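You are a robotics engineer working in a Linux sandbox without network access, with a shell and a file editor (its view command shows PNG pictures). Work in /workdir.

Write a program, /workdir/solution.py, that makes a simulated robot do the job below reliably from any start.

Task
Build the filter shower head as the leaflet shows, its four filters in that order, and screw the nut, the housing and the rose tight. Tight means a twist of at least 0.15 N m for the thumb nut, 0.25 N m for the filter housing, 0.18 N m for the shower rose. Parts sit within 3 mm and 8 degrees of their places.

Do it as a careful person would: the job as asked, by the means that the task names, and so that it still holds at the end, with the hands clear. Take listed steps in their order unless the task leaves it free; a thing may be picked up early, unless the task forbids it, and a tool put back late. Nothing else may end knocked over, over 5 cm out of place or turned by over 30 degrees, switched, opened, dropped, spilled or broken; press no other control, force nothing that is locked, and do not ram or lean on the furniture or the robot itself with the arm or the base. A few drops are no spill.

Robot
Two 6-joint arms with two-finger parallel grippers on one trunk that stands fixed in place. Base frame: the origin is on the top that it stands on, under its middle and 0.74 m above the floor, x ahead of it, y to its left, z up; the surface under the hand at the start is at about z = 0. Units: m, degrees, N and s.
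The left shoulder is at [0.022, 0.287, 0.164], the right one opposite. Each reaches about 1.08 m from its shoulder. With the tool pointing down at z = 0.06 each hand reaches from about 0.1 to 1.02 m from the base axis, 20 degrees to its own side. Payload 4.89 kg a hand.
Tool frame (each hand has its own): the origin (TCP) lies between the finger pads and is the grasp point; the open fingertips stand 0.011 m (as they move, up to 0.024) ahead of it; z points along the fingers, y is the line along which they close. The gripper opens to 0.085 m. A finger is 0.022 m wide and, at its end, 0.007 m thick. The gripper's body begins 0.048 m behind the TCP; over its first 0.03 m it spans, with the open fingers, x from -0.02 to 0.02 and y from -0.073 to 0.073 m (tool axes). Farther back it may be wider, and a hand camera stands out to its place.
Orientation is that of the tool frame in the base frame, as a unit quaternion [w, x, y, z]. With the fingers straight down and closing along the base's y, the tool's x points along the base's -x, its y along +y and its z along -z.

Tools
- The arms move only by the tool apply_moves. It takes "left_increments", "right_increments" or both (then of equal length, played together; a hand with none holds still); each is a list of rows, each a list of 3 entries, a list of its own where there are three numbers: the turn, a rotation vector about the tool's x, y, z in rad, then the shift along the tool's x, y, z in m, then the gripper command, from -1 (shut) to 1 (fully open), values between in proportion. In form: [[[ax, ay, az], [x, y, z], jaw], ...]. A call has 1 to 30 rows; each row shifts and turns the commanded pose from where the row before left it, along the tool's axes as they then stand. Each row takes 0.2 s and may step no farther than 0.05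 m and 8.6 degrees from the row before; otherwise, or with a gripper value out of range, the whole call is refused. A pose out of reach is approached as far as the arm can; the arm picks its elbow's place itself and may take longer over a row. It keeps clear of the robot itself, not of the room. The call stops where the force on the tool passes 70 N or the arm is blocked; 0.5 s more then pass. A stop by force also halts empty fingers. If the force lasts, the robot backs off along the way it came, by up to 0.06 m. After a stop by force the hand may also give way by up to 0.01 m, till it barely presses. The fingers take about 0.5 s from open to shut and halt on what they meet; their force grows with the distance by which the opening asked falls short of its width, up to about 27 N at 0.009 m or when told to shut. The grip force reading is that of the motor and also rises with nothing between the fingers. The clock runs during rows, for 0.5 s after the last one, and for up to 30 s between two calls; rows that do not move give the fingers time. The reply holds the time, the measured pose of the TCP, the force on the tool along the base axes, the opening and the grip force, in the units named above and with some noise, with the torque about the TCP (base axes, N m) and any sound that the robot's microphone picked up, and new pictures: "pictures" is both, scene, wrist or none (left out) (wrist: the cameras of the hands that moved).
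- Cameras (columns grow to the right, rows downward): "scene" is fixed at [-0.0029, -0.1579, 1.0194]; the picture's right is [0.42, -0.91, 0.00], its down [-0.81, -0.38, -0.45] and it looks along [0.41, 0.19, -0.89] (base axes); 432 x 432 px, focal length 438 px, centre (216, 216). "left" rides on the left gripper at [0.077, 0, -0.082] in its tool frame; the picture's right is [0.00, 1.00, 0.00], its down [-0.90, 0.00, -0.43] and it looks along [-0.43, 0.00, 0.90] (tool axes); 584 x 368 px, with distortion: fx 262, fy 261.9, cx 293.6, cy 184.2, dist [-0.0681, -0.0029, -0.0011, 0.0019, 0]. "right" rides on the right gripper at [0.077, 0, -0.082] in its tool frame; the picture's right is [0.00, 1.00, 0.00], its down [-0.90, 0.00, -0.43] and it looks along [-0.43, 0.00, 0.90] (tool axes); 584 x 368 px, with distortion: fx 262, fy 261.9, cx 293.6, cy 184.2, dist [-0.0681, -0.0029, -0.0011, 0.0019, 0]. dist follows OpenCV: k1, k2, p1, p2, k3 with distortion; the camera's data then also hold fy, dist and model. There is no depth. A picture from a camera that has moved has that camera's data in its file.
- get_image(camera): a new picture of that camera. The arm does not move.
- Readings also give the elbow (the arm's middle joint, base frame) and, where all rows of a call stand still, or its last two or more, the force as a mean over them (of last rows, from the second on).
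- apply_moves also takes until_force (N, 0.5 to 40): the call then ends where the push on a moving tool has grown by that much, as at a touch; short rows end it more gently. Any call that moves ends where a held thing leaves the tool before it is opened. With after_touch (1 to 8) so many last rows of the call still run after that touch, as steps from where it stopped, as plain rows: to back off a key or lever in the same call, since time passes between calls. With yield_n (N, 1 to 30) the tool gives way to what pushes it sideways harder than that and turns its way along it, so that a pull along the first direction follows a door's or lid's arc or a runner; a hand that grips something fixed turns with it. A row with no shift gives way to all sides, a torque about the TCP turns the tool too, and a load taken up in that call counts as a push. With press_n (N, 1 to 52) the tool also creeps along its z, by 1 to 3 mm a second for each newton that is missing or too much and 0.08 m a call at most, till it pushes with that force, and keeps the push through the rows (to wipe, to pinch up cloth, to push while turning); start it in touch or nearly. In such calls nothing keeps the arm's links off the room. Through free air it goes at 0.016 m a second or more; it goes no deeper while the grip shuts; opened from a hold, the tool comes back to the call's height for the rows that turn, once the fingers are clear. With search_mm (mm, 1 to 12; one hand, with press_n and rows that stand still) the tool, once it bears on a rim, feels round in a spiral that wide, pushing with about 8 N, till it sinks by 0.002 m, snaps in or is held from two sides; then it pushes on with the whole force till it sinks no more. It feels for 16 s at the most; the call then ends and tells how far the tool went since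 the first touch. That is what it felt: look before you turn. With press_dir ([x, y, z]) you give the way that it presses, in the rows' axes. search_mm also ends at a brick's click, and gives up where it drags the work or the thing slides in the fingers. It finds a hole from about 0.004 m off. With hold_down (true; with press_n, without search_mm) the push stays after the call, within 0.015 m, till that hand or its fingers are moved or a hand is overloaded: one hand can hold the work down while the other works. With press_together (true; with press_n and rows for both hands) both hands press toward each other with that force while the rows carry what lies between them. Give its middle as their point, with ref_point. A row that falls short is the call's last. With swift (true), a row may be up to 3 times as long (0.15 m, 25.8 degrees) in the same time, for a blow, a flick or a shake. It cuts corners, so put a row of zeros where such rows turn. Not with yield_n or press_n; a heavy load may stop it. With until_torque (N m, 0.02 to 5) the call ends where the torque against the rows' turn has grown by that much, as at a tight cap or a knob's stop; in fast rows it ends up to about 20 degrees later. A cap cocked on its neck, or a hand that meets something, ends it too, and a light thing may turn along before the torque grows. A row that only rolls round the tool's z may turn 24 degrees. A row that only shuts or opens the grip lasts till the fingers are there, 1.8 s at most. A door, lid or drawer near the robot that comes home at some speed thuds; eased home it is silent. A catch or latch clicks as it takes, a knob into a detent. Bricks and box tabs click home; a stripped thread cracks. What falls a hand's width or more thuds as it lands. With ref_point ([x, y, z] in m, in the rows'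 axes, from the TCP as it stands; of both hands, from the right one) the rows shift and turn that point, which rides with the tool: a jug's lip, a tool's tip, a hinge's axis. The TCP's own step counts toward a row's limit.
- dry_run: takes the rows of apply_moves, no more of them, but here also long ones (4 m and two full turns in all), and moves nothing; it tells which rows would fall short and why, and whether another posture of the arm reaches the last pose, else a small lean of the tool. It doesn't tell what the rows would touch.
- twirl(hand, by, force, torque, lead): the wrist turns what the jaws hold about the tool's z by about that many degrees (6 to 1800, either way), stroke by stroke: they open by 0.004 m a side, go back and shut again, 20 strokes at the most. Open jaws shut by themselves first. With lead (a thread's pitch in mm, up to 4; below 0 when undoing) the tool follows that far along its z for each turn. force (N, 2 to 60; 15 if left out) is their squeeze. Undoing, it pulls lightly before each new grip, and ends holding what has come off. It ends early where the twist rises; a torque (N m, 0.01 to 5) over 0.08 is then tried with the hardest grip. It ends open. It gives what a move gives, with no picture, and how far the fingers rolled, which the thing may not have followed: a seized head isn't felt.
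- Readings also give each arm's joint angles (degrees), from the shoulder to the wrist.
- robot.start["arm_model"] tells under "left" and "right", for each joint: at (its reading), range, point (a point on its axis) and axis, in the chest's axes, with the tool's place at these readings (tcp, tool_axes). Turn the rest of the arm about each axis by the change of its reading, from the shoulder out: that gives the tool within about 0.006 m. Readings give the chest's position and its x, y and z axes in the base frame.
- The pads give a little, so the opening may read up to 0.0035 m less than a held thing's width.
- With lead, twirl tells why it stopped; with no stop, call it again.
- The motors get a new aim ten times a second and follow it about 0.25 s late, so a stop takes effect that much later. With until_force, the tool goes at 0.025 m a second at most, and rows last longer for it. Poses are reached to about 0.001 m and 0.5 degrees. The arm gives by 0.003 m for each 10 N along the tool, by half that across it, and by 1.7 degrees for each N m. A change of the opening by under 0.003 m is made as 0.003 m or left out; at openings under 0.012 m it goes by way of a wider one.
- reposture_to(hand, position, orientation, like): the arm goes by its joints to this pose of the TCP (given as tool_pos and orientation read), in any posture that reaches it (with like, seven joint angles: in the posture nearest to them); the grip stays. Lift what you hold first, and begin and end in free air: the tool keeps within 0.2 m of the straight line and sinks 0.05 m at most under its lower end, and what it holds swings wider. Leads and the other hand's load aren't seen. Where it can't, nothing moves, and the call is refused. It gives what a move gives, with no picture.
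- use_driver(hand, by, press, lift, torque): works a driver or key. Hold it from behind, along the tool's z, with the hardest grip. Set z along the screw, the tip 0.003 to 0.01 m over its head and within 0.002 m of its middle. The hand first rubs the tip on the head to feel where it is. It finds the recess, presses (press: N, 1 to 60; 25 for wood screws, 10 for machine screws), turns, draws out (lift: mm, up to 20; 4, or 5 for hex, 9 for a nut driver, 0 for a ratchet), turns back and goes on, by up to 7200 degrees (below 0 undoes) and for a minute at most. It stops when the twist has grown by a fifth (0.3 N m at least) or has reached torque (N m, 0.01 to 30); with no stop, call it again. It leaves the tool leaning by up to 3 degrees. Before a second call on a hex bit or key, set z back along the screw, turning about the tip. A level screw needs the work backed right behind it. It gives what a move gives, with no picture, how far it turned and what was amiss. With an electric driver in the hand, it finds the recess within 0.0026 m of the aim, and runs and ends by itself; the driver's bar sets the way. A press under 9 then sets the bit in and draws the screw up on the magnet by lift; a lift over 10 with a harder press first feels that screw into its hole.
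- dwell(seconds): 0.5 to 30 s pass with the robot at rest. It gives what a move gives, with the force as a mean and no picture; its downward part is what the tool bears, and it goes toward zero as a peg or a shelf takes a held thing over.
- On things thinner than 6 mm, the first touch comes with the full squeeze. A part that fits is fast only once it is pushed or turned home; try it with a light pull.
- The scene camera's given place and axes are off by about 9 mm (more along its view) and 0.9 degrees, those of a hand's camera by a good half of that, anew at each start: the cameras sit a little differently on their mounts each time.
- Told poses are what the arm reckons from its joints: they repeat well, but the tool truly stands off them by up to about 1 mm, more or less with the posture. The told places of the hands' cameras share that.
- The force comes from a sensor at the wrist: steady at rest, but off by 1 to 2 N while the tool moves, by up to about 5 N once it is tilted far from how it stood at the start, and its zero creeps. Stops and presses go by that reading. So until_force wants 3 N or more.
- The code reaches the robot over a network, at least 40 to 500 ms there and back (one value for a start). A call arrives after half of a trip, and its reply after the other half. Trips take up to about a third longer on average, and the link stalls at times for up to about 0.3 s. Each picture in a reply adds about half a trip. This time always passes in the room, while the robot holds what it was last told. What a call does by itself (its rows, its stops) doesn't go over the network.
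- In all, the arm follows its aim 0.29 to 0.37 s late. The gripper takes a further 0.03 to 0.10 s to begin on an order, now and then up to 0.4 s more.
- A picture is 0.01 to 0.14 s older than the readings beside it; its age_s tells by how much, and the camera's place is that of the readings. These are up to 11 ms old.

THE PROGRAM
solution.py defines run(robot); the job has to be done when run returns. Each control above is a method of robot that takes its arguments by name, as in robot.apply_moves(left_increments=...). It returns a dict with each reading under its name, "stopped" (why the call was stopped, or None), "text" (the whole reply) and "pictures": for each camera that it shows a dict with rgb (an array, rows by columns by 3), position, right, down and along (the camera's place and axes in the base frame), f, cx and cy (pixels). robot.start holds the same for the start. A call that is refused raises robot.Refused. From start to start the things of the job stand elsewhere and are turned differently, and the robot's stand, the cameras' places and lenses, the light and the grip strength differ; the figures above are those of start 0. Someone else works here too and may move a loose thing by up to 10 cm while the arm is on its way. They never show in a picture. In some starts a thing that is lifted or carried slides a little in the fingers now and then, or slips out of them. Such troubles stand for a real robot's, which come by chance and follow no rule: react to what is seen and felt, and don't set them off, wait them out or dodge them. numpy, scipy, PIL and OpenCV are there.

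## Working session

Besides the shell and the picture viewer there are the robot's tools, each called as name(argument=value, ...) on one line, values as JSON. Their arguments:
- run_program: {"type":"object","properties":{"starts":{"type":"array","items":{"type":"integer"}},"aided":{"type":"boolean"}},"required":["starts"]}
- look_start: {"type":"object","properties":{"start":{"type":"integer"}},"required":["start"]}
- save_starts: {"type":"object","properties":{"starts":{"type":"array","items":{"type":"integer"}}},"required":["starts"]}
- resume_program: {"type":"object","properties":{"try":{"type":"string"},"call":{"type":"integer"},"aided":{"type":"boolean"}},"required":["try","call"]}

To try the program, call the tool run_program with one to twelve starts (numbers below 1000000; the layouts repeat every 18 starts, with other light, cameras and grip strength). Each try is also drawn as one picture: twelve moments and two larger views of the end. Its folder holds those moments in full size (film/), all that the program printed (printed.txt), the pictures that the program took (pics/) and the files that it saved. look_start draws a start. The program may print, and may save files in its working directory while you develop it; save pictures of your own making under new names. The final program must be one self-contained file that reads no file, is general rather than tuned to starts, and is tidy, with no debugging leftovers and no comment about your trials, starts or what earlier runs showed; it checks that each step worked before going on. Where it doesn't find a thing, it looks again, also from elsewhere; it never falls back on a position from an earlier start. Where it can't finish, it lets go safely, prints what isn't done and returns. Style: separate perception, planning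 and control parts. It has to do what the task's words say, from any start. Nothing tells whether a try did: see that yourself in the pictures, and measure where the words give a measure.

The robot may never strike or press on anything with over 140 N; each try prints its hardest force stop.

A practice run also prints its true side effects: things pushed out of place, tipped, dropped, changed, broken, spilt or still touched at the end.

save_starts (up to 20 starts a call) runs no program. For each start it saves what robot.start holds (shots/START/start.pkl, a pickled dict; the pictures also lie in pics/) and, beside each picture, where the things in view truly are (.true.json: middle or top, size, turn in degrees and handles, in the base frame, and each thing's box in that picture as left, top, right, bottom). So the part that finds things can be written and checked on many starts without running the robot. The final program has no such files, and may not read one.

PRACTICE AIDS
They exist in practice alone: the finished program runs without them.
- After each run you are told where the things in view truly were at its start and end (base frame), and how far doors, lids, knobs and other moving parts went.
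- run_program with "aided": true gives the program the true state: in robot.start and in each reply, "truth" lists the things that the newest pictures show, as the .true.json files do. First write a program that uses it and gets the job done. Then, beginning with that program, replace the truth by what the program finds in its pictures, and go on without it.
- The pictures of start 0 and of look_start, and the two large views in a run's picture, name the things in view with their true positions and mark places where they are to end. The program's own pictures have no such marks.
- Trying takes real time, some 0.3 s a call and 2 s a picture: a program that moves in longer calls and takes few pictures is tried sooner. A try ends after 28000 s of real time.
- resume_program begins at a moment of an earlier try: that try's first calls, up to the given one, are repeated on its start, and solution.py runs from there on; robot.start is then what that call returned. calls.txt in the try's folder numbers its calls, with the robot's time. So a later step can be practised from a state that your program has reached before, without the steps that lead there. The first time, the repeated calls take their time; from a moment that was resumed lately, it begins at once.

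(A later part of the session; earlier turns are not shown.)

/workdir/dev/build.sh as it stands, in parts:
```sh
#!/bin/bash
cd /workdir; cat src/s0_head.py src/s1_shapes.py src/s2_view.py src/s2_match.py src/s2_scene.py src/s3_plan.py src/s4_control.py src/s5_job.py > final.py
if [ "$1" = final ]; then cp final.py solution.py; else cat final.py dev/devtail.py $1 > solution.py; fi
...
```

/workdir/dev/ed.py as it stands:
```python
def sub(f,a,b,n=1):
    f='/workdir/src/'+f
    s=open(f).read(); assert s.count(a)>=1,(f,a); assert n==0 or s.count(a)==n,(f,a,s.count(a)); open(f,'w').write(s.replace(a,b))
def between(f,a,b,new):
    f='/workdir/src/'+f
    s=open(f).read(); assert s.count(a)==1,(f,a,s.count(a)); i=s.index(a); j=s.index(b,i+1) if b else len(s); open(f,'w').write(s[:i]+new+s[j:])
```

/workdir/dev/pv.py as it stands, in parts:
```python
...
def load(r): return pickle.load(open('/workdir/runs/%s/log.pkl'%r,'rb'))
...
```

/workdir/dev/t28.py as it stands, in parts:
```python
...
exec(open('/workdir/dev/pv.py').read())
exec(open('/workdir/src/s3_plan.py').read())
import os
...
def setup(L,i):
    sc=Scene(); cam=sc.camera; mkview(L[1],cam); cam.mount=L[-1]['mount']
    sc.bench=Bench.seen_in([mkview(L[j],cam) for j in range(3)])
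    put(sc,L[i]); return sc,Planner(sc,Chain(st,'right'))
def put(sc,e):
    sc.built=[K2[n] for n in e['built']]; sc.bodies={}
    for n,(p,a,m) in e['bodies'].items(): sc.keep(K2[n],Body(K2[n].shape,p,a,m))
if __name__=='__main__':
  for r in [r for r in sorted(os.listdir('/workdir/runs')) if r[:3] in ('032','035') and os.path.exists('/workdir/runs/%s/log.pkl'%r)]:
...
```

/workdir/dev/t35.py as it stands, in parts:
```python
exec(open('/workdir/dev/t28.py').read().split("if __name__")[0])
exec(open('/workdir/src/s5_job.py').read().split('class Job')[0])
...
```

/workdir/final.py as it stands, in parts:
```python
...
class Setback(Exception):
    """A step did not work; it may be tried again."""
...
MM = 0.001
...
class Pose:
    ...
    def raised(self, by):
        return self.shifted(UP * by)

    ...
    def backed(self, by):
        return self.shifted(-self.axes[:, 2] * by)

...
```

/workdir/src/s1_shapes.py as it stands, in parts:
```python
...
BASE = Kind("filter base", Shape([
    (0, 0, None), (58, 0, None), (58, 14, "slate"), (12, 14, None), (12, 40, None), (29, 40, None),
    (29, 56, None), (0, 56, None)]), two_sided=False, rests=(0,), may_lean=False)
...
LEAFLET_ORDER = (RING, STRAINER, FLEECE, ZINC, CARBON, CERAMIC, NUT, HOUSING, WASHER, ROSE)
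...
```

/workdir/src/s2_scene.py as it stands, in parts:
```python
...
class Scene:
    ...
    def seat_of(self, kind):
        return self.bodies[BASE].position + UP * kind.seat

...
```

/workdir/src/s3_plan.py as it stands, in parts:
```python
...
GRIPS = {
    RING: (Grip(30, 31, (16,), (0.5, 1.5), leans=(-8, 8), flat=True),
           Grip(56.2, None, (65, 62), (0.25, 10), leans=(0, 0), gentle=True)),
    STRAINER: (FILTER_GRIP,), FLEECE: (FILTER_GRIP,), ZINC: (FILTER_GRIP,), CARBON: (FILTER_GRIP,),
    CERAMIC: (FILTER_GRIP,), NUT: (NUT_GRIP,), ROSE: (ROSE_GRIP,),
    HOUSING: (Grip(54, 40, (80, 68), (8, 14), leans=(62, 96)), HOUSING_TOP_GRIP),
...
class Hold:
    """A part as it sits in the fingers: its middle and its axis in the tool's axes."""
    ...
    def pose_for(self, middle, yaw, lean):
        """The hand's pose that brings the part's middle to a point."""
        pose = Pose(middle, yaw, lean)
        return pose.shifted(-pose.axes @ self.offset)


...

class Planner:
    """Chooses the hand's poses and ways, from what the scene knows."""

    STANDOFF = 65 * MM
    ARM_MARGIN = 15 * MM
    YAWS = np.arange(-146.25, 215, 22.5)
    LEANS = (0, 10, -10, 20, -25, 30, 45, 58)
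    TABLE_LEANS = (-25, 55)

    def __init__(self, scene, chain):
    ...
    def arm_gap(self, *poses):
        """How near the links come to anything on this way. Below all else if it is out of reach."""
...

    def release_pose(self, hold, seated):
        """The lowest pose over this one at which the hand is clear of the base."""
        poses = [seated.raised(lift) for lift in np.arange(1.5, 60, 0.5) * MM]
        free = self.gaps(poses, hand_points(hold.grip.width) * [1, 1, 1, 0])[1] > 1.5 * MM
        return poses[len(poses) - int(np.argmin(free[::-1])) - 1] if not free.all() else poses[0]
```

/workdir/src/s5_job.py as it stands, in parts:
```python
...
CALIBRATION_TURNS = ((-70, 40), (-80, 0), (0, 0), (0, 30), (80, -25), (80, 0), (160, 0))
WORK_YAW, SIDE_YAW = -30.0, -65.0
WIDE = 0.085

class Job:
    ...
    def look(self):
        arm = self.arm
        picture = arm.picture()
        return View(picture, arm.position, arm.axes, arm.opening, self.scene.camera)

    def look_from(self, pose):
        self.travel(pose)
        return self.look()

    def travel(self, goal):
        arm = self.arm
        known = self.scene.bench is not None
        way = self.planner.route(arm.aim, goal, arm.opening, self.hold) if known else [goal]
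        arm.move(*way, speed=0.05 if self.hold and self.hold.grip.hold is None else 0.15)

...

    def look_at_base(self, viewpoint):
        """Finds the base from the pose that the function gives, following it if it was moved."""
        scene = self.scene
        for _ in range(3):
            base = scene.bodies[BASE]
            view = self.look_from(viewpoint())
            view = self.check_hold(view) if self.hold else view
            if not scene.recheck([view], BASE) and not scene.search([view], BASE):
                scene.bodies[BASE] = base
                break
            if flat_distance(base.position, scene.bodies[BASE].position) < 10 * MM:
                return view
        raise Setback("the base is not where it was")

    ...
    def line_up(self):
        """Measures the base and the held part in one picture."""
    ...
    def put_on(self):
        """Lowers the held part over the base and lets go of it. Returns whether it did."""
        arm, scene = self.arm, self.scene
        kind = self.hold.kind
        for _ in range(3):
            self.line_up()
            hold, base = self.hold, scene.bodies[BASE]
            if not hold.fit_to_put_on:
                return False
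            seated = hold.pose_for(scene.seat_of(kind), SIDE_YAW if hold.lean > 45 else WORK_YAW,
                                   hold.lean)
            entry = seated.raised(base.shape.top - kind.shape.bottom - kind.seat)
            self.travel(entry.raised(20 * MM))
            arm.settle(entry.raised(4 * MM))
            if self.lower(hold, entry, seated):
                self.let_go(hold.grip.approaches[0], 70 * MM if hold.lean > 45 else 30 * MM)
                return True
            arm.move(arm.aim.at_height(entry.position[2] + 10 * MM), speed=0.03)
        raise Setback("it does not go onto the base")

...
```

```bash
cd /workdir && cat src/s2_scene.py
```

```text
BOARD_TOP = 12 * MM
WORK_AREA = ((0.12, -0.64), (0.68, 0.46))
WHOLE_WIDTH = ((0.15, -0.8), (0.6, 0.8))


def table_grid(step, height, area=WORK_AREA):
    (x0, y0), (x1, y1) = area
    x, y = np.meshgrid(np.arange(x0, x1, step), np.arange(y0, y1, step))
    return np.dstack([x, y, np.full_like(x, height)])


def largest_patch(views, surface, grid, allowed=True):
    """The points of a level grid that lie in the largest patch of this surface."""
    seen = np.array([sample(view.clear, view.project(grid)) for view in views])
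    alike = np.array([sample(view.likeness(surface), view.project(grid)) for view in views])
    mask = (((alike * seen).sum(axis=0) > 0.5 * seen.sum(axis=0)) & allowed).astype(np.uint8)
    mask = cv2.morphologyEx(mask, cv2.MORPH_OPEN, np.ones((5, 5), np.uint8))
    count, labels, stats, _ = cv2.connectedComponentsWithStats(mask)
    return grid[labels == 1 + np.argmax(stats[1:, cv2.CC_STAT_AREA])] if count > 1 else grid[:0, 0]


@dataclass(frozen=True, eq=False)
class Bench:
    """The parts board on the table, the walls round it, and the leaflet that leans on the back one."""
    middle: np.ndarray
    axes: np.ndarray
    half_size: np.ndarray
    leaflet_foot: float
    leaflet_span: tuple
    side_walls: tuple

    LEAFLET_TOP = 0.27
    LEAFLET_SLOPE = 0.68

    @classmethod
    def seen_in(cls, views):
        grid = table_grid(2 * MM, BOARD_TOP)
        board = largest_patch(views, "board", grid)
        if len(board) * (2 * MM) ** 2 < 0.05:
            return None
        middle, size, angle = cv2.minAreaRect((board[:, :2] / MM).astype(np.float32))
        grid = table_grid(2 * MM, 0.0)
        far_edge = board[:, 0].max()
        paper = largest_patch(views, "paper", grid, np.abs(grid[..., 0] - far_edge - 0.08) < 0.07)
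        foot, span = far_edge + 0.03, (-1.0, 1.0)
        if len(paper) * (2 * MM) ** 2 > 0.003:
            foot = np.percentile([paper[paper[:, 1] == y, 0].min() for y in set(paper[:, 1])], 25)
            along = paper[np.abs(paper[:, 0] - foot - 15 * MM) < 8 * MM, 1]
            span = (along.min(), along.max())
        grid = table_grid(4 * MM, 0.0, WHOLE_WIDTH)
        walls = []
        for sign in (-1, 1):
            end = (board[:, 1] * sign).max()
            wood = largest_patch(views, "wood", grid, grid[..., 1] * sign > end)[:, 1] * sign
            walls.append(sign * max(np.percentile(np.r_[wood, end], 99), end + 0.12))
        return cls(np.array(middle) * MM, rotation(UP * np.radians(angle))[:2, :2],
                   np.array(size) * MM / 2 + MM, foot, span, tuple(walls))

    def off_board(self, points):
        """Level distance outside the board's outline; negative within it."""
        return (np.abs((points[..., :2] - self.middle) @ self.axes) - self.half_size).max(axis=-1)

    def level(self, points):
        return np.where(self.off_board(points) < 0, BOARD_TOP, 0.0)

    def leaflet_distance(self, points):
        x, y, z = np.moveaxis(points, -1, 0)
        return np.max([(self.leaflet_foot + self.LEAFLET_SLOPE * z - x) * 0.82, z - self.LEAFLET_TOP,
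                       self.leaflet_span[0] - y, y - self.leaflet_span[1]], axis=0)

    def room_distance(self, points):
        """Distance from the walls and the leaflet."""
        x, y, _ = np.moveaxis(points, -1, 0)
        back_wall = self.leaflet_foot + self.LEAFLET_SLOPE * self.LEAFLET_TOP
        return np.min([self.leaflet_distance(points), back_wall - x, y - self.side_walls[0],
                       self.side_walls[1] - y], axis=0)

    def leaflet_pieces(self, height):
        """The leaflet from this height up, and its side borders."""
        right, left = self.leaflet_span
        return [np.array([[self.leaflet_foot + self.LEAFLET_SLOPE * z, y, z]
                          for y in span for z in (lowest, self.LEAFLET_TOP)])
                for span, lowest in (((right, left), height), ((right - 0.02, right + 0.03), 0.0),
                                     ((left - 0.03, left + 0.02), 0.0))]

    def ground_distance(self, points):
        return np.minimum(points[..., 2],
                          np.maximum(points[..., 2] - BOARD_TOP, self.off_board(points)))


def axes_at(shape, tilt):
    """The ways in which a shape may lie at this tilt, about 10 mm apart at its ends."""
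    count = int(2 * np.pi * shape.size * np.sin(np.radians(tilt)) / (10 * MM)) + 1
    return np.array([direction(360 * i / count, tilt) for i in range(count)])


def guess_places(views, kind, bench):
    """Yields, for each tilt at which a part may lie, a few places where the views may show it."""
    shape = kind.shape
    grid = table_grid(4 * MM, BOARD_TOP + min(shape.radius, -shape.bottom)).reshape(-1, 3)
    grid = grid[bench.room_distance(grid * [1, 1, 0]) > 5 * MM]
    feet = []
    for view in views:
        hints = sum(view.likeness(surface) for surface in shape.surfaces)
        hints = ((cv2.blur(hints, (5, 5)) > 0.45) * view.clear).astype(np.uint8)
        gaps = sample(cv2.distanceTransform(1 - hints, cv2.DIST_L2, 3), view.project(grid))
        gaps *= (grid - view.position) @ view.axes[:, 2] / view.focal
        seeds = grid[(gaps < 0.8 * min(shape.size, 65 * MM)) & view.shows(grid)]
        feet.append(seeds * [1, 1, 0] + UP * bench.level(seeds)[:, None])

    def rated(views, positions, axes):
        return np.concatenate([matches(views, shape, positions[i:i + 5000], axes[i:i + 5000], 1.4, False)
                               for i in range(0, len(positions), 5000)] + [[]])

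    def differ(a, b):
        cosine = abs(a.axis @ b.axis) if kind.two_sided else a.axis @ b.axis
        return np.linalg.norm(a.position - b.position) > 0.5 * shape.size or cosine < 0.7

    for tilt in kind.rests + ((30, 60) if kind.may_lean and kind is not HOUSING else ()):
        ways, shortlist = axes_at(shape, tilt), []
        for view, seeds in zip(views, feet):
            positions = (seeds + UP * shape.depth(ways)[:, None, None]).reshape(-1, 3)
            axes = np.repeat(ways, len(seeds), axis=0)
            shortlist.append(np.c_[positions, axes][np.argsort(-rated([view], positions, axes))[:200]])
        positions, axes = np.hsplit(np.concatenate(shortlist), 2)
        chosen = []
        for i in np.argsort(-rated(views, positions, axes)):
            guess = Body(shape, positions[i], axes[i])
            if len(chosen) < (4 if tilt in kind.rests else 2) and all(differ(guess, c) for c in chosen):
                chosen.append(guess)
        yield chosen


def calibrate(camera, views, bodies):
    """Finds how the camera sits on its mount, from upright bodies that several views show.

    Returns whether the views then agree with each other.
    """
    for reach in (6 * MM, 2 * MM, 1 * MM):
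        sightings = []
        for view in views:
            for index, body in enumerate(bodies):
                tall = body.shape is assembly(())
                if view.shows(body.hull()).mean() > 0.95:
                    seen = fit([view], body, LEVEL * reach, LEVEL * reach * 6 if tall else ())
                    heights = [body.shape.top, 20 * MM] if tall else [body.shape.top]
                    sightings += [(view, index, height, view.project(seen.position + seen.axis * height))
                                  for height in heights if seen.match > 0.3]
        if len(sightings) < 12:
            return False

        def misses(values):
            for view in views:
                view.place(values[:6])
            shifts = values[6:].reshape(-1, 2) @ LEVEL
            return np.concatenate([view.project(bodies[i].position + shifts[i] + UP * height) - pixel
                                   for view, i, height, pixel in sightings] + [values * 20])

        found = least_squares(misses, np.r_[camera.mount, np.zeros(2 * len(bodies))],
                              loss="cauchy", f_scale=reach / MM * 0.4, x_scale=MM)
        error = np.median(np.abs(misses(found.x)))
        camera.mount = found.x[:6]
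        bodies = [replace(body, position=body.position + shift)
                  for body, shift in zip(bodies, found.x[6:].reshape(-1, 2) @ LEVEL)]
    return error < 0.5


class Scene:
    """Where the things on the table are.

    The base is found by its foot, but its body holds the post and all that is built in.
    """

    SEARCH_ORDER = (BASE, NUT, WASHER, CERAMIC, ZINC, CARBON, RING, FLEECE, STRAINER, STUD, ROSE,
                    HOUSING)

    def __init__(self):
        self.camera = Camera()
        self.bench = None
        self.bodies = {}
        self.built = []
        self.false_leads = []

    def keep(self, kind, body):
        self.bodies[kind] = replace(body, shape=assembly(tuple(self.built))) if kind is BASE else body

    def others(self, kind):
        return [body for other, body in self.bodies.items() if other is not kind]

    def add_to_base(self, kind):
        self.built.append(kind)
        self.bodies.pop(kind, None)
        self.keep(BASE, self.bodies[BASE])

    def unhidden(self, views, kind, height):
        """The views without the other things that rise above this height."""
        solids = [points for other, body in self.bodies.items()
                  if other not in (kind, PEGS.get(kind), HOUSING)
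                  for points in body.slices() if points[:, 2].max() > height]
        return [view.without(solids) for view in views]

    def _gap(self, kind, body):
        """How far a body is from the nearest other thing."""
        points = body.filling()
        return min([self.bench.room_distance(points).min()]
                   + [min(other.distance(points).min(), body.distance(other.filling()).min())
                      for name, other in self.bodies.items() if name not in (kind, PEGS.get(kind))])

    def _fit_lying(self, views, kind, body):
        """Fits a body that lies about. One that seems to rest by itself is taken as such."""
        if not kind.may_lean:
            return fit(views, body, LEVEL * 4 * MM)
        free = fit_freely(views, body)
        axis = -free.axis if kind.two_sided and free.axis[2] < 0 else free.axis
        tilt = min(kind.rests, key=lambda rest: abs(rest - tilt_of(axis)))
        axis = direction(heading_of(axis), tilt)
        swing = [np.cross(UP, axis) * 0.1] if tilt % 180 else ()
        grounds = (self.bench.level(free.position), PEG_REST)[:2 if kind in PEGS else 1]
        resting = max((fit(views, Body(body.shape, free.position * [1, 1, 0]
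                                       + UP * (ground + body.shape.depth(axis)), axis),
                           LEVEL * 4 * MM, swing) for ground in grounds), key=lambda b: b.match)
        propped = (self._gap(kind, free) < 4 * MM
                   or abs(self.bench.off_board(free.position)) < body.shape.radius)
        return resting if resting.match > (0.9 if propped else 0.7) * free.match else free

    def recheck(self, views, kind):
        """Fits a thing near where it was last seen. Returns whether it is there."""
        body = replace(self.bodies[kind], shape=kind.shape)
        views = self.unhidden(views, kind, max(body.hull()[:, 2].max(), 27 * MM))
        found = self._fit_lying(views, kind, body)
        if found.match > kind.least_match:
            self.keep(kind, found)
        return found.match > kind.least_match

    def measure_base(self, view):
        """Fits the whole of the base, which tells best where its top is."""
        self.keep(BASE, fit([view], self.bodies[BASE], LEVEL * 1.5 * MM))

    def search(self, views, kind):
        """Looks for a thing in the open, and then on other things. Returns whether it was found."""
        self.bodies.pop(kind, None)
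        leaflet = self.bench.leaflet_pieces(70 * MM if kind is HOUSING else -5 * MM)
        views = [view.without(leaflet) for view in views]
        best = 0.0
        for height, trust in ((15 * MM, 1.0), (33 * MM, 0.75)):
            unexplained = self.unhidden(views, kind, height)
            for guesses in guess_places(unexplained, kind, self.bench):
                for body in (self._fit_lying(unexplained, kind, guess) for guess in guesses):
                    credit = trust * self.credit(kind, body)
                    if (trust * body.match > kind.least_match and credit > best
                            and self._has_room(kind, body)):
                        best = credit
                        self.keep(kind, body)
                if best > 0.4:
                    break
            if best > 0.3:
                break
        return kind in self.bodies

    def credit(self, kind, body):
        """A body's match; less for each time that it came to nothing there, and where it leans.

        A thin thing on its edge counts least, as any two straight lines look like it.
        """
        letdowns = sum(other is kind and flat_distance(place, body.position) < 15 * MM
                       for other, place in self.false_leads)
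        tilt, belief = tilt_of(np.abs(body.axis)), 1.0
        if kind.two_sided and tilt > 0.1:
            belief = 0.5 if tilt > 45 and kind.shape.top < 5 * MM else 0.8
        return body.match * belief * 0.5 ** letdowns

    def _has_room(self, kind, body):
        return self._gap(kind, body) > -5 * MM and body.lowest > -6 * MM

    def update(self, views):
        """Checks every thing that is not built in yet, and searches for those that are gone."""
        self.bench = Bench.seen_in(views) or self.bench
        kinds = [kind for kind in self.SEARCH_ORDER if kind not in self.built]
        for kind in kinds:
            if kind in self.bodies and not self.recheck(views, kind):
                del self.bodies[kind]
        for kind in kinds:
            if kind not in self.bodies and self.search(views, kind) and kind in PEGS:
                body, peg = self.bodies[kind], PEGS[kind]
                if abs(body.lowest - PEG_REST) < 3 * MM and peg not in self.bodies:
                    self.bodies[peg] = Body(peg.shape, body.position * [1, 1, 0] + UP * 18 * MM)

    def check_neighbours(self, views, kind):
        """Finds again the things near a part that the views no longer show in their places."""
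        for other, body in list(self.bodies.items()):
            if (other in (BASE, *LEAFLET_ORDER) and other is not kind
                    and flat_distance(body.position, self.bodies[kind].position) < 0.16):
                body = replace(body, shape=other.shape)
                clear = self.unhidden(views, other, max(body.hull()[:, 2].max(), 27 * MM))
                if (max(view.shows(body.hull()).mean() for view in clear) > 0.8
                        and fit(clear, body, LEVEL * 3 * MM).match < 0.7 * other.least_match
                        and not self.search(views, other)):
                    self.keep(other, body)

    def seat_of(self, kind):
        return self.bodies[BASE].position + UP * kind.seat

    def is_on_base(self, kind):
        if kind not in self.bodies:
            return False
        offset = self.bodies[kind].position - self.seat_of(kind)
        return np.hypot(*offset[:2]) < 20 * MM and offset[2] > -6 * MM

    def is_upright(self, kind):
        axis = self.bodies[kind].axis
        return tilt_of(np.abs(axis) if kind.two_sided else axis) < 12

    def is_seated(self, kind):
        return (self.is_on_base(kind) and self.is_upright(kind)
                and self.bodies[kind].position[2] < self.seat_of(kind)[2] + 3.5 * MM)

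    def find_on_base(self, view, kind):
        """Looks for a part on the base, in its seat or above. Returns whether it is there."""
        self.bodies.pop(kind, None)
        base, seat = self.bodies[BASE], self.seat_of(kind)
        body = find_ring(view, base, seat) if kind is RING else find_on_post(view, base, seat, kind)
        if body.match > 0.7 * kind.least_match:
            self.bodies[kind] = body
        return kind in self.bodies


def find_ring(view, base, seat):
    """Tells by its dark band whether the ring lies in its seat, jams askew or lies on the boss."""
    rests = [(0, 1.5, UP), (12, 18, UP)] + [(7, 3, direction(h, 14)) for h in range(0, 360, 30)]
    rings = [Body(RING.shape, seat + np.array([x, y, rise]) * MM, axis) for rise, play, axis in rests
             for x, y in product(np.arange(-play, play + 1, 1.5), repeat=2)]
    points = np.array([ring.circles([(24.5 * MM, 0), (26.5 * MM, 0)]) for ring in rings])
    seen = view.shows(points)
    for reach in np.arange(2, 60, 2) * MM:
        seen &= base.distance(points + unit(view.position - points) * reach) > 0
    darkness = np.clip(sample(view.dark_bands(), view.project(points)) / 0.6, 0, 1)
    scores = (seen * (2 * darkness - 1)).mean(axis=1)
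    best = np.argmax(scores + 0.12 * np.array([ring.position[2] < seat[2] + MM for ring in rings]))
    return replace(rings[best], match=scores[best])


def find_on_post(view, base, seat, kind):
    """Fits a part on the base's axis. It counts as askew only where that suits clearly better."""
    top = base.position[2] + base.shape.top - kind.shape.bottom
    places = seat + UP * np.arange(0, top - seat[2] + 3 * MM, 1.5 * MM)[:, None]
    guesses = []
    for axis in [UP] + [direction(heading, 14) for heading in range(0, 360, 60)]:
        scores = matches([view], kind.shape, places, np.tile(axis, (len(places), 1)), 1.0, False)
        guesses.append(Body(kind.shape, places[np.argmax(scores)], axis, scores.max()))
    upright = fit([view], guesses[0], np.diag([0.5, 0.5, 2]) * MM)
    askew = fit_freely([view], max(guesses, key=lambda body: body.match))
    possible = tilt_of(askew.axis) > 8 and base.distance(askew.hull()).min() > -5 * MM
    return askew if possible and askew.match > max(upright.match / 0.85, kind.least_match) else upright


def find_in_hand(view, body):
    """Fits a held part. It counts as slid or swung only where that suits the view clearly better."""
    sideways, closing, ahead = view.tool_axes.T
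    swing = np.cross(closing, body.axis)
    leeway = [sideways * 5 * MM, closing * MM, ahead * 5 * MM]
    kept = fit([view], body, [sideways * MM, closing * MM])
    kept = replace(kept, match=max(kept.match, fit([view], body, view.tool_axes.T * MM).match))
    slid = fit([view], fit([view], body, leeway), view.tool_axes.T * MM, (), FINE)
    swung = fit([view], fit([view], body, leeway, [swing * 0.2]), view.tool_axes.T * MM,
                [swing * 0.05, closing * 0.02], FINE)
    return max((kept, 1.0), (slid, 0.84), (swung, 0.74), key=lambda pair: pair[0].match * pair[1])[0]
```

```bash
cd /workdir && cat src/s1_shapes.py src/s2_view.py src/s2_match.py
```

```text
class Shape:
    """A solid of revolution.

    An outline lists its corners as (radius, height, surface) in millimetres: outward along
    the bottom, up, and inward along the top. The surface runs to the next corner.
    """

    CELL = 0.5 * MM

    def __init__(self, *outlines):
        self.outlines = outlines
        self.sides = [(np.array(a[:2]) * MM, np.array(b[:2]) * MM, a[2])
                      for outline in outlines for a, b in zip(outline, outline[1:] + outline[:1])]
        self.corners = np.array([side[0] for side in self.sides])
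        self.surfaces = sorted({side[2] for side in self.sides} - {None})
        self.radius, self.top = self.corners.max(axis=0)
        self.bottom = self.corners[:, 1].min()
        self.size = float(np.linalg.norm(self.corners, axis=1).max())

    def joined(self, other, height):
        """This shape with another one on the same axis."""
        return Shape(*self.outlines, *([(r, h + height / MM, surface) for r, h, surface in outline]
                                       for outline in other.outlines))

    def depth(self, axis):
        """How far the lowest point lies under the origin."""
        rise = np.asarray(axis)[..., 2:]
        return (np.sqrt(np.maximum(1 - rise ** 2, 0)) * self.corners[:, 0]
                - rise * self.corners[:, 1]).max(axis=-1)

    @cached_property
    def _distances(self):
        """Signed distances to the surface, on a grid of heights and radii."""
        half = int(np.ceil((self.size + 10 * MM) / self.CELL))
        solid = np.zeros((2 * half + 1, half + 1), np.uint8)
        for outline in self.outlines:
            corners = np.array([corner[:2] for corner in outline]) * MM / self.CELL + [0, half]
            cv2.fillPoly(solid, [np.round(corners).astype(np.int32)], 1)
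        outside, inside = (cv2.distanceTransform(m, cv2.DIST_L2, 5) for m in (1 - solid, solid))
        return (outside - np.maximum(inside - 1, 0)) * self.CELL

    def distance(self, radii, heights):
        half = self._distances.shape[1] - 1
        column, row = radii / self.CELL, heights / self.CELL + half
        near_column, near_row = np.clip(column, 0, half), np.clip(row, 0, 2 * half)
        return (self._distances[np.round(near_row).astype(int), np.round(near_column).astype(int)]
                + np.hypot(column - near_column, row - near_row) * self.CELL)

    @lru_cache(maxsize=None)
    def sight(self, tilt, distance):
        """What an eye sees of the shape from this far away and this far off its axis.

        Returns points on the edges, the edges' directions there, and for each surface some
        points on it with the directions that they mirror. All are in axes whose z is the
        shape's axis and whose x faces the eye.
        """
        eye = direction(0, tilt) * distance

        def around(profile, angles):
            return np.stack([profile[..., 0] * np.cos(angles), profile[..., 0] * np.sin(angles),
                             profile[..., 1] * np.ones_like(angles)], axis=-1)

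        def seen(points):
            steps = np.arange(1.5 * MM, 2 * self.size, 1.5 * MM)[:, None, None]
            ray = points + unit(eye - points) * steps
            return self.distance(np.hypot(ray[..., 0], ray[..., 1]), ray[..., 2]).min(0) >= 0

        spacing = self.radius / 7
        edges, tangents, patches = [], [], {}
        for start, end, surface in self.sides:
            length = np.linalg.norm(end - start)
            normal = np.array([end[1] - start[1], start[0] - end[0]]) / length
            if start[0] > 0:
                angles = np.linspace(0, 2 * np.pi, int(2 * np.pi * start[0] / spacing) + 4, False)
                edges.append(around(start, angles))
                tangents.append(around(np.array([1.0, 0.0]), angles + np.pi / 2))
            if normal[0] > 0.3 and length > spacing:
                line = np.linspace(start, end, int(length / spacing) + 2)[1:-1]
                grazing = line[0, 0] - normal[1] / normal[0] * (eye[2] - line[0, 1])
                for sign in (1, -1) if abs(grazing) < eye[0] else ():
                    angles = np.full(len(line), sign * np.arccos(grazing / eye[0]))
                    edges.append(around(line, angles))
                    tangents.append(around((end - start) / length, angles))
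            if surface:
                count = int(np.pi * (start[0] + end[0]) * length / spacing ** 2 / 2) + 1
                angles = np.arange(count) * np.pi * (3 - np.sqrt(5))
                points = around(np.linspace(0.8 * start + 0.2 * end, 0.2 * start + 0.8 * end,
                                            count), angles)
                normals, to_eye = around(normal, angles), unit(eye - points)
                facing = (normals * to_eye).sum(axis=1)
                spots = np.stack([points, 2 * facing[:, None] * normals - to_eye], axis=1)
                patches.setdefault(surface, []).extend(spots[(facing > 0.4) & seen(points)])
        edges, tangents = np.concatenate(edges), np.concatenate(tangents)
        visible = seen(edges)
        return (edges[visible].astype(np.float32), tangents[visible].astype(np.float32),
                {name: np.array(spots, np.float32) for name, spots in patches.items() if spots})


def tube(bore, diameter, height, faces, wall):
    inner, outer, half = bore / 2, diameter / 2, height / 2
    return Shape([(inner, -half, faces), (outer, -half, wall), (outer, half, faces),
                  (inner, half, None)])


def cartridge(filling):
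    """A filter: a filling between white rims."""
    return Shape([(5.4, -8, None), (7.6, -8, filling), (18.2, -8, None), (20.2, -8, filling),
                  (20.2, 8, None), (18.2, 8, filling), (7.6, 8, None), (5.4, 8, None)])


@dataclass(frozen=True, eq=False)
class Kind:
    """A thing on the table.

    Its seat is the height of its middle over the board once it is built in. Its rests are the
    tilts at which it lies by itself.
    """
    name: str
    shape: Shape
    seat: float = 0.0
    two_sided: bool = True
    rests: tuple = (0, 90)
    least_match: float = 0.2
    may_lean: bool = True


BASE = Kind("filter base", Shape([
    (0, 0, None), (58, 0, None), (58, 14, "slate"), (12, 14, None), (12, 40, None), (29, 40, None),
    (29, 56, None), (0, 56, None)]), two_sided=False, rests=(0,), may_lean=False)
POST = Shape([(0, 56, None), (22, 56, None), (22, 68, "white"), (5, 68, None), (4.5, 152, "white"),
              (0, 152, None)])
RING = Kind("sealing ring", tube(45.2, 56.6, 4, "black", "black"), 58 * MM, rests=(0,))
STRAINER = Kind("strainer", tube(11.4, 39.7, 8, "mesh", "steel"), 72 * MM)
FLEECE = Kind("fleece filter", tube(11, 40, 16, "white", "white"), 84 * MM)
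ZINC = Kind("zinc filter", cartridge("yellow"), 100 * MM)
CARBON = Kind("carbon filter", cartridge("black"), 116 * MM)
CERAMIC = Kind("ceramic filter", cartridge("orange"), 132 * MM)
NUT = Kind("thumb nut", tube(10, 27.5, 11, "blue", "blue"), 145.5 * MM)
HOUSING = Kind("filter housing", Shape([
    (24.5, -57.5, None), (27.3, -57.5, "chrome"), (27.3, -43, None), (26.5, 40, "steel"),
    (26.5, 43.5, "steel"), (9.6, 43.5, "steel"), (9.4, 57.5, "steel"), (0, 57.5, None), (0, 40, None),
    (24.5, 40, None)]), 117.5 * MM, two_sided=False, rests=(90, 0, 180))
WASHER = Kind("washer", tube(20, 32, 4, "red", "red"), 163 * MM, rests=(0,))
ROSE = Kind("shower rose", Shape([
    (0, -9, "yellow"), (10, -9, None), (10, -21, "chrome"), (15, -21, "chrome"), (15, -7, "chrome"),
    (29, 7, "chrome"), (28.6, 18.3, None), (26, 20, "dotted"), (0, 21, None)]),
    186 * MM, two_sided=False, rests=(0, 63, 90, 180))
PEG = Kind("ring's peg", Shape([(0, -6, None), (25.5, -6, None), (25.5, 3, None), (22.2, 3, None),
                                (22.2, 6, "white"), (0, 6, None)]), rests=(0,), may_lean=False)
STUD = Kind("spare stud", Shape([(0, -6, None), (10, -6, None), (10, 6, "white"), (0, 6, None)]),
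            rests=(0,), may_lean=False)
PEGS = {RING: PEG, WASHER: replace(STUD, name="washer's peg")}
PEG_REST = 21 * MM
LEAFLET_ORDER = (RING, STRAINER, FLEECE, ZINC, CARBON, CERAMIC, NUT, HOUSING, WASHER, ROSE)


@lru_cache(maxsize=None)
def assembly(parts):
    """The shape of the base with its post and these parts on it."""
    if not parts:
        return BASE.shape.joined(POST, 0.0)
    return assembly(parts[:-1]).joined(parts[-1].shape, parts[-1].seat)


@dataclass(frozen=True, eq=False)
class Body:
    """A shape in its place, with how well the pictures bear that out."""
    shape: Shape
    position: np.ndarray
    axis: np.ndarray = field(default_factory=UP.copy)
    match: float = 0.0

    @property
    def lowest(self):
        return float(self.position[2] - self.shape.depth(self.axis))

    def distance(self, points):
        offsets = points - self.position
        heights = offsets @ self.axis
        radii = np.sqrt(np.maximum((offsets ** 2).sum(axis=-1) - heights ** 2, 0))
        return self.shape.distance(radii, heights)

    def circles(self, profile):
        """Points on the circles through these (radius, height) pairs."""
        angles = np.linspace(0, 2 * np.pi, 20, False)
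        spokes = np.c_[np.cos(angles), np.sin(angles)] @ across(self.axis)
        return np.concatenate([self.position + h * self.axis + r * spokes for r, h in profile])

    def hull(self):
        return self.circles(self.shape.corners)

    def filling(self):
        """Points on it and within it."""
        return self.circles([*self.shape.corners, *self.shape.corners * [0.5, 1]])

    def slices(self):
        """Convex sets of points that make up the body."""
        return [self.circles((start, end)) for start, end, _ in self.shape.sides if end[1] > start[1]]


CAMERA_PLACE = np.array([77, 0, -82]) * MM


def hand_boxes(opening):
    """The hand as boxes (lower corner, upper corner) in its own axes, from the fingertips back."""
    gap, tip = opening / 2 / MM, fingertip(opening) / MM
    fingers = [box for half, inner, outer, back, front in (
        (11, gap, gap + 7.5, tip - 8, tip), (11, gap, gap + 15, tip - 45, tip - 8),
        (19, gap * 0.5, gap + 33, -60, tip - 45))
        for box in (((-half, inner, back), (half, outer, front)),
                    ((-half, -outer, back), (half, -inner, front)))]
    body = [((-20, -45, -78), (20, 45, -48)), ((-40, -45, -170), (40, 45, -78)),
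            ((40, -25, -115), (100, 25, -72)), ((-45, -45, -260), (45, 45, -170))]
    return np.array(fingers + body) * MM


# ======================================================================================
# Perception
# ======================================================================================

# Ranges of lightness, redness, blueness and speckle, as logarithms against the board's colour.
ANY = (-9, 9)
SURFACES = {
    "board": ((-1.2, 0.3), (-0.04, 0.03), (-0.02, 0.04), ANY),
    "slate": ((-1.3, -0.1), (0.0, 0.06), (-0.15, -0.06), ANY),
    "black": ((-9, -0.55), (0.05, 0.14), (-0.12, -0.02), ANY),
    "white": ((0.15, 9), (0.06, 0.12), (-0.12, -0.03), (0, 0.025)),
    "dotted": ((-0.25, 9), (0.07, 0.13), (-0.13, -0.01), (0.04, 9)),
    "mesh": ((-0.25, 9), (0.07, 0.13), (-0.13, -0.01), (0.03, 9)),
    "chrome": ((-0.05, 9), (0.07, 0.16), (-0.18, -0.02), ANY),
    "steel": ((-0.6, 9), (0.07, 0.18), (-0.2, -0.02), ANY),
    "paper": ((-0.3, 9), (0.05, 0.14), (-0.2, -0.03), ANY),
    "wood": (ANY, (0.24, 0.42), (-0.65, -0.32), ANY),
    "yellow": (ANY, (0.16, 0.36), (-1.2, -0.55), ANY),
    "orange": (ANY, (0.45, 0.9), (-0.9, -0.35), ANY),
    "red": (ANY, (0.45, 1.3), (-0.2, -0.03), ANY),
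    "blue": (ANY, (-0.6, -0.12), (0.18, 0.6), ANY),
}
MIRRORS = ("chrome", "steel", "mesh")
TOLERANCES = np.array([0.15, 0.025, 0.03, 0.015], np.float32)


@dataclass
class Camera:
    """What has been learnt of the hand camera: its shift and turn, and the board's colour in it."""
    mount: np.ndarray = field(default_factory=lambda: np.zeros(6))
    board_colour: np.ndarray = None


class View:
    """A picture of the hand camera with the lens's distortion taken out."""

    SIZE = (660, 410)

    def __init__(self, picture, tool_position, tool_axes, opening, camera):
        self.tool_position, self.tool_axes, self.opening = tool_position, tool_axes, opening
        self.told_position = np.array(picture["position"], float)
        self.told_axes = np.array([picture[name] for name in ("right", "down", "along")], float).T
        self.focal, self.middle = picture["f"], np.array(self.SIZE) / 2
        lens = np.array([[picture["f"], 0, picture["cx"]],
                         [0, picture.get("fy", picture["f"]), picture["cy"]], [0, 0, 1]])
        ideal = np.array([[self.focal, 0, self.middle[0]], [0, self.focal, self.middle[1]],
                          [0, 0, 1]])
        maps = cv2.initUndistortRectifyMap(lens, np.array(picture.get("dist", np.zeros(5)), float),
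                                           None, ideal, self.SIZE, cv2.CV_32FC1)
        rgb = np.asarray(picture["rgb"], np.float32)
        self.rgb = np.clip(cv2.remap(rgb, *maps, cv2.INTER_CUBIC, None, cv2.BORDER_REPLICATE), 0, 255)
        self._framed = cv2.erode(cv2.remap(np.ones(rgb.shape[:2], np.uint8), *maps, cv2.INTER_NEAREST),
                                 np.ones((5, 5), np.uint8), borderValue=0)
        self.place(camera.mount)
        if camera.board_colour is None:
            camera.board_colour = self._bluest_colour()
        self._maps = {0: self._find_edges()}
        self._looks = self._find_looks(camera.board_colour)

    def place(self, mount):
        """Sets the camera's pose, given how it sits on its mount."""
        self.position = self.told_position + self.told_axes @ mount[:3]
        self.axes = self.told_axes @ rotation(mount[3:])
        self.__dict__.pop("clear", None)

    def project(self, points):
        local = (points - self.position) @ self.axes
        return local[..., :2] / np.maximum(local[..., 2:], 0.01) * self.focal + self.middle

    def on_level(self, pixels, height):
        """Where the rays through these pixels meet a level plane."""
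        flat = (np.asarray(pixels, float) - self.middle) / self.focal
        rays = np.concatenate([flat, np.ones_like(flat[..., :1])], axis=-1) @ self.axes.T
        return self.position + rays * (height - self.position[2]) / np.minimum(rays[..., 2:], -0.05)

    def _blanked(self, mask, solids):
        mask = mask.copy()
        for points in solids:
            outline = cv2.convexHull(np.round(self.project(points)).astype(np.int32))
            cv2.fillConvexPoly(mask, outline, 0)
        return mask

    @cached_property
    def clear(self):
        """1 where the picture shows the room, 0 on the fingers and outside the frame."""
        corners = [np.array(np.meshgrid(*zip(*box))).reshape(3, -1).T
                   for box in hand_boxes(self.opening)[:7]]
        return self._blanked(self._framed, self.tool_position + corners @ self.tool_axes.T)

    def without(self, solids):
        """The same view with some convex sets of points blanked out."""
        view = copy(self)
        view.clear = self._blanked(self.clear, solids)
        return view

    def shows(self, points):
        return sample(self.clear, self.project(points)) > 0

    def _find_edges(self):
        """Edges as vectors at twice their angle, of length about 1 on the crest of a clear one."""
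        shade = cv2.GaussianBlur(np.sqrt(self.rgb + 4), (0, 0), 0.7)
        dx, dy = (cv2.Sobel(shade, cv2.CV_32F, *order, scale=1 / 8) for order in ((1, 0), (0, 1)))
        energy = (dx * dx + dy * dy).sum(axis=2)
        doubled = np.dstack([(dx * dx - dy * dy).sum(axis=2), 2 * (dx * dy).sum(axis=2)])
        crest = cv2.GaussianBlur(cv2.dilate(energy, np.ones((3, 3), np.uint8)), (0, 0), 1.0)
        return doubled / (crest + 0.06)[..., None]

    def edges(self, blur):
        if blur not in self._maps:
            self._maps[blur] = cv2.GaussianBlur(self._maps[0], (0, 0), blur) * (1 + blur / 2)
        return self._maps[blur]

    def _bluest_colour(self):
        """The colour of the large blue-grey thing in the picture."""
        colours = np.log(cv2.blur(self.rgb, (5, 5))[self.clear > 0] + 4)
        blueness = colours[:, 2] - colours[:, 0]
        return np.median(colours[blueness > np.percentile(blueness, 78)], axis=0)

    def _find_looks(self, board_colour):
        def logs(blur):
            return np.log(cv2.GaussianBlur(self.rgb, (0, 0), blur) + 4) - board_colour

        light, (red, green, blue) = logs(0.6).mean(axis=2), cv2.split(logs(1.0))
        pits = cv2.morphologyEx(light, cv2.MORPH_BLACKHAT, np.ones((5, 5), np.uint8))
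        return light, red - green, blue - green, cv2.GaussianBlur(np.minimum(pits, 0.2), (0, 0), 2)

    def dark_bands(self):
        """How much darker each pixel is than what lies on both sides of it."""
        return cv2.morphologyEx(self._looks[0], cv2.MORPH_BLACKHAT, np.ones((15, 15), np.uint8))

    def likeness(self, surface):
        """How much each pixel looks like this surface, from 0 to 1."""
        if surface not in self._maps:
            misfit = sum(((look - np.clip(look, *limits)) / tolerance) ** 2 for look, limits, tolerance
                         in zip(self._looks, SURFACES[surface], TOLERANCES))
            self._maps[surface] = np.exp(-misfit / 2)
        return self._maps[surface]


def sample(image, pixels):
    """An image's values at an array of pixels; 0 outside."""
    count = pixels.size // 2
    rows = np.zeros((count // 1024 + 1, 1024, 2), np.float32)
    rows.reshape(-1, 2)[:count] = pixels.reshape(-1, 2)
    values = cv2.remap(image, rows, None, cv2.INTER_LINEAR).reshape(-1, *image.shape[2:])
    return values[:count].reshape(pixels.shape[:-1] + image.shape[2:])


def evidence(view, shape, positions, axes, blur, alike):
    """How well a picture bears out each of many poses of a shape.

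    Returns, for the edges and then for each surface, their agreement with the picture and the
    share of them that is in view. Poses that are alike share one sight of the shape.
    """
    to_eye = view.position - positions
    distances = np.linalg.norm(to_eye, axis=1)
    rises = (to_eye * axes).sum(axis=1)
    facing = unit(to_eye - axes * rises[:, None] + 1e-9)
    frames = (np.stack([facing, np.cross(axes, facing), axes], axis=1) @ view.axes).astype(np.float32)
    origins = (-to_eye @ view.axes).astype(np.float32)[:, None]
    step = 5 if alike else 12
    tilts = np.round(np.degrees(np.arccos(np.clip(rises / distances, -1, 1))) / step).astype(int)
    ranges = np.clip(np.round(np.log2(distances) * 2), -7, 0).astype(int)
    sights = np.full(len(tilts), tilts[0] * 8 - ranges[0]) if alike else tilts * 8 - ranges
    thin = slice(None, None, 1 if blur < 1 else 2 if alike else 3)
    result = np.zeros((1 + len(shape.surfaces), 2, len(positions)))

    def flatten(points, chosen):
        local = points @ frames[chosen] + origins[chosen]
        flat = local[..., :2] / np.maximum(local[..., 2:], 0.01)
        pixels = flat * view.focal + view.middle.astype(np.float32)
        return flat, pixels, sample(view.clear, pixels)

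    for sight in np.unique(sights):
        edges, tangents, patches = shape.sight(sight // 8 * step, 2.0 ** -(sight % 8 / 2))
        chosen = np.flatnonzero(sights == sight)
        flat, pixels, seen = flatten(edges[thin], chosen)
        way = tangents[thin] @ frames[chosen]
        x, y = (way[..., i] - flat[..., i] * way[..., 2] for i in (0, 1))
        found = sample(view.edges(blur), pixels)
        along = (found[..., 0] * (y * y - x * x) - found[..., 1] * 2 * x * y) / (x * x + y * y + 1e-9)
        result[0][:, chosen] = (along * seen).mean(axis=1), seen.mean(axis=1)
        count = sum(len(spots[thin]) for spots in patches.values())
        for surface, spots in patches.items():
            _, pixels, seen = flatten(spots[thin, 0], chosen)
            if surface in MIRRORS:  # They have no colour of their own where they mirror the table.
                seen = seen * (frames[chosen] @ view.axes[2] @ spots[thin, 1].T > 0.1)
            agreement = (sample(view.likeness(surface), pixels) * seen).sum(axis=1)
            result[1 + shape.surfaces.index(surface)][:, chosen] = np.array(
                [agreement, seen.sum(axis=1)]) / count
    return result


def matches(views, shape, positions, axes, blur=0.0, alike=True):
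    """A figure from 0 to about 1 for each pose, over all the views."""
    total = sum(evidence(view, shape, positions, axes, blur, alike) for view in views)
    agreement, seen = total[:, 0], total[:, 1]
    weights = np.clip(seen[1:] / 0.1, 1e-3, 1)
    likeness = (agreement[1:] + 0.001) / (seen[1:] + 0.005) + 0.02
    colour = np.exp((weights * np.log(likeness)).sum(axis=0) / weights.sum(axis=0))
    return agreement[0] / np.maximum(seen[0], 0.85) * (0.2 + 0.8 * colour)


COARSE, FINE = (2, 1.4, 1, 0.7, 0, 0, 0, 0), (0.7, 0, 0, 0, 0)


def fit(views, body, shifts, tilts=(), blurs=COARSE):
    """Moves a body to where it best suits the views.

    Its position may change by about each of the shifts, and its axis by about each of the tilts.
    """
    views = [view for view in views if view.shows(body.hull()).mean() > 0.2]
    if not views:
        return replace(body, match=0.0)
    modes = np.array([[*shift, 0, 0, 0] for shift in shifts] + [[0, 0, 0, *tilt] for tilt in tilts])
    dice = np.random.default_rng(0)
    mean, spread = np.zeros(len(modes)), np.eye(len(modes))

    def poses(draws):
        changes = draws @ modes
        return body.position + changes[:, :3], unit(body.axis + changes[:, 3:])

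    for blur in blurs:
        draws = np.vstack([mean, dice.multivariate_normal(mean, spread, 40 * len(modes))])
        scores = matches(views, body.shape, *poses(draws), blur) - 0.002 * (draws ** 2).sum(axis=1)
        best = draws[np.argsort(-scores)[:len(draws) // 8]]
        spread = 0.15 * spread + 0.85 * (best - mean).T @ (best - mean) / len(best)
        mean = best.mean(axis=0)
    positions, axes = poses(mean[None])
    return Body(body.shape, positions[0], axes[0], float(matches(views, body.shape, positions, axes)[0]))


def fit_freely(views, body):
    """Fits a body that may lie in any way."""
    body = fit(views, body, np.eye(3) * 4 * MM, across(body.axis) * 0.2)
    return fit(views, body, np.eye(3) * 1.5 * MM, across(body.axis) * 0.07, FINE)
```

```bash
cd /workdir && cat > /tmp/e.py <<'EOF'
exec(open('/workdir/dev/ed.py').read())
sub('s3_plan.py','''    def release_pose(self, hold, seated):''','''    def way_on(self, hold):
        """The poses at which the held part is just over the base's top, and in its seat."""
        kind, ways = hold.kind, []
        rise = self.scene.bodies[BASE].shape.top - kind.shape.bottom - kind.seat
        for yaw in SIDE_YAWS if hold.lean > 45 else WORK_YAWS:
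            seated = hold.pose_for(self.scene.seat_of(kind), yaw, hold.lean)
            gap = self.arm_gap(seated.raised(rise + 20 * MM), seated, seated.backed(70 * MM))
            ways.append((min(gap, self.ARM_MARGIN), seated))
            if gap > self.ARM_MARGIN:
                break
        gap, seated = max(ways, key=lambda way: way[0])
        if gap < 0:
            raise Setback("the arm has no room at the base")
        return seated.raised(rise), seated

    def release_pose(self, hold, seated):''')
sub('s3_plan.py','''class Planner:
    """Chooses''','''WORK_YAWS, SIDE_YAWS = (-30, 0, -60), (-65, -58, -50, -75, -35)
WORK_YAW, SIDE_YAW = WORK_YAWS[0], SIDE_YAWS[0]


class Planner:
    """Chooses''')
sub('s5_job.py','''WORK_YAW, SIDE_YAW = -30.0, -65.0
''','')
between('s5_job.py','''        arm, scene = self.arm, self.scene
        kind = self.hold.kind
        for _ in range(3):
            self.line_up()''','''            self.travel(entry.raised(20 * MM))''','''        arm = self.arm
        for _ in range(3):
            self.line_up()
            hold = self.hold
            if not hold.fit_to_put_on:
                return False
            entry, seated = self.planner.way_on(hold)
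''')
EOF
python3 /tmp/e.py && dev/build.sh && cat dev/t28.py && cat > dev/t36.py <<'EOF'
exec(open('/workdir/dev/t28.py').read().split("if __name__")[0])
import glob
for d in sorted(glob.glob('/workdir/runs/04[01]_start*')):
    r=d.split('/')[-1]
    L=load(r); sc,pl=setup(L,12); out=[]
    seen=set()
    for e in L[::-1]:
        if e['hold'] and e['tag']=='look_at_base' or e['hold'] and e['tag'] in('line_up','travel','look_from'):
            k={k.name:k for k in LEAFLET_ORDER}[e['hold'][0]]
            if k in seen: continue
            seen.add(k); put(sc,e)
            h=Hold(k,GRIPS[k][0],*e['hold'][1:])
            try: en,se=pl.way_on(h); out.append('%s %d g%.0f'%(k.name[:6],se.yaw,1000*pl.arm_gap(en.raised(.02),se,se.backed(.07))))
            except Setback as x: out.append('%s !!'%k.name)
    print(r,' | '.join(out))
EOF
python3 dev/t36.py
```

```text
# link gaps at logged poses and for the blocked ones
exec(open('/workdir/dev/pv.py').read())
exec(open('/workdir/src/s3_plan.py').read())
import os
st=pickle.load(open('/workdir/shots/0/start.pkl','rb'))
def pose_of(p,axes,near=30):
    yaw=near+wrap(heading_of(axes[:,1])-90-near); lean=np.degrees(np.arctan2(-axes[:,2]@direction(yaw),-axes[2,2])); return Pose(np.array(p),yaw,float(lean))
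K2={k.name:k for k in LEAFLET_ORDER+(BASE,STUD,PEG,PEGS[WASHER])}
def setup(L,i):
    sc=Scene(); cam=sc.camera; mkview(L[1],cam); cam.mount=L[-1]['mount']
    sc.bench=Bench.seen_in([mkview(L[j],cam) for j in range(3)])
    put(sc,L[i]); return sc,Planner(sc,Chain(st,'right'))
def put(sc,e):
    sc.built=[K2[n] for n in e['built']]; sc.bodies={}
    for n,(p,a,m) in e['bodies'].items(): sc.keep(K2[n],Body(K2[n].shape,p,a,m))
if __name__=='__main__':
  for r in [r for r in sorted(os.listdir('/workdir/runs')) if r[:3] in ('032','035') and os.path.exists('/workdir/runs/%s/log.pkl'%r)]:
    L=load(r); sc,pl=setup(L,0); out=[]; t0=time.time()
    for i,e in enumerate(L):
        put(sc,e); po=pose_of(e['p'],e['R']); g=pl.arm_gap(po)
        if g<0.035: out.append('L%d %s y%.0f l%.0f g%.0f'%(i,e['tag'][:8],po.yaw,po.lean,g*1000))
    print(r,len(L),'%.0f ms'%((time.time()-t0)/len(L)*1000),out)
040_start291 shower -30 g119 | washer -30 g113 | filter -65 g42 | thumb  -30 g122 | cerami -30 g109 | carbon -30 g92 | zinc f -30 g75 | fleece -30 g61 | strain -30 g53 | sealin -30 g39
040_start296 shower -30 g123 | washer -30 g113 | filter -65 g52 | thumb  -30 g127 | cerami -30 g126 | carbon -30 g93 | zinc f -30 g76 | fleece -30 g60 | strain -30 g52 | sealin -30 g40
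040_start297 shower -30 g98 | washer -30 g100 | filter -65 g25 | thumb  -30 g104 | cerami -30 g107 | carbon -30 g92 | zinc f -30 g76 | fleece -30 g61 | strain -30 g52 | sealin -30 g39
040_start298 shower -30 g74 | washer -30 g77 | filter -65 g26 | thumb  -30 g80 | cerami -30 g84 | carbon -30 g88 | zinc f -30 g77 | fleece -30 g60 | strain -30 g53 | sealin -30 g40
040_start299 shower -30 g123 | washer -30 g113 | filter -65 g33 | thumb  -30 g127 | cerami -30 g122 | carbon -30 g93 | zinc f -30 g76 | fleece -30 g62 | strain -30 g52 | sealin -30 g41
040_start301 shower -30 g99 | washer -30 g101 | filter -65 g56 | thumb  -30 g105 | cerami -30 g108 | carbon -30 g93 | zinc f -30 g76 | fleece -30 g83 | strain -30 g53 | sealin -30 g39
041_start294 shower -30 g120 | washer -30 g114 | filter -65 g46 | thumb  -30 g123 | cerami -30 g109 | carbon -30 g92 | zinc f -30 g76 | fleece -30 g61 | strain -30 g52 | sealin -30 g40
041_start300 shower -30 g125 | washer -30 g114 | filter -65 g28 | thumb  -30 g127 | cerami -30 g109 | carbon -30 g93 | zinc f -30 g77 | fleece -30 g60 | strain -30 g55 | sealin -30 g40
041_start302 shower -30 g124 | washer -30 g114 | filter -65 g44 | thumb  -30 g127 | cerami -30 g108 | carbon -30 g92 | zinc f -30 g77 | fleece -30 g60 | strain -30 g52 | sealin -30 g39
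041_start303 shower -30 g121 | washer -30 g114 | filter -65 g25 | thumb  -30 g126 | cerami -30 g109 | carbon -30 g92 | zinc f -30 g76 | fleece -30 g60 | strain -30 g52 | sealin -30 g40
041_start304 sealin -30 g40
041_start305 shower -30 g122 | washer -30 g114 | filter -65 g61 | thumb  -30 g127 | cerami -30 g108 | carbon -30 g104 | zinc f -30 g76 | fleece -30 g59 | strain -30 g54 | sealin -30 g40
```

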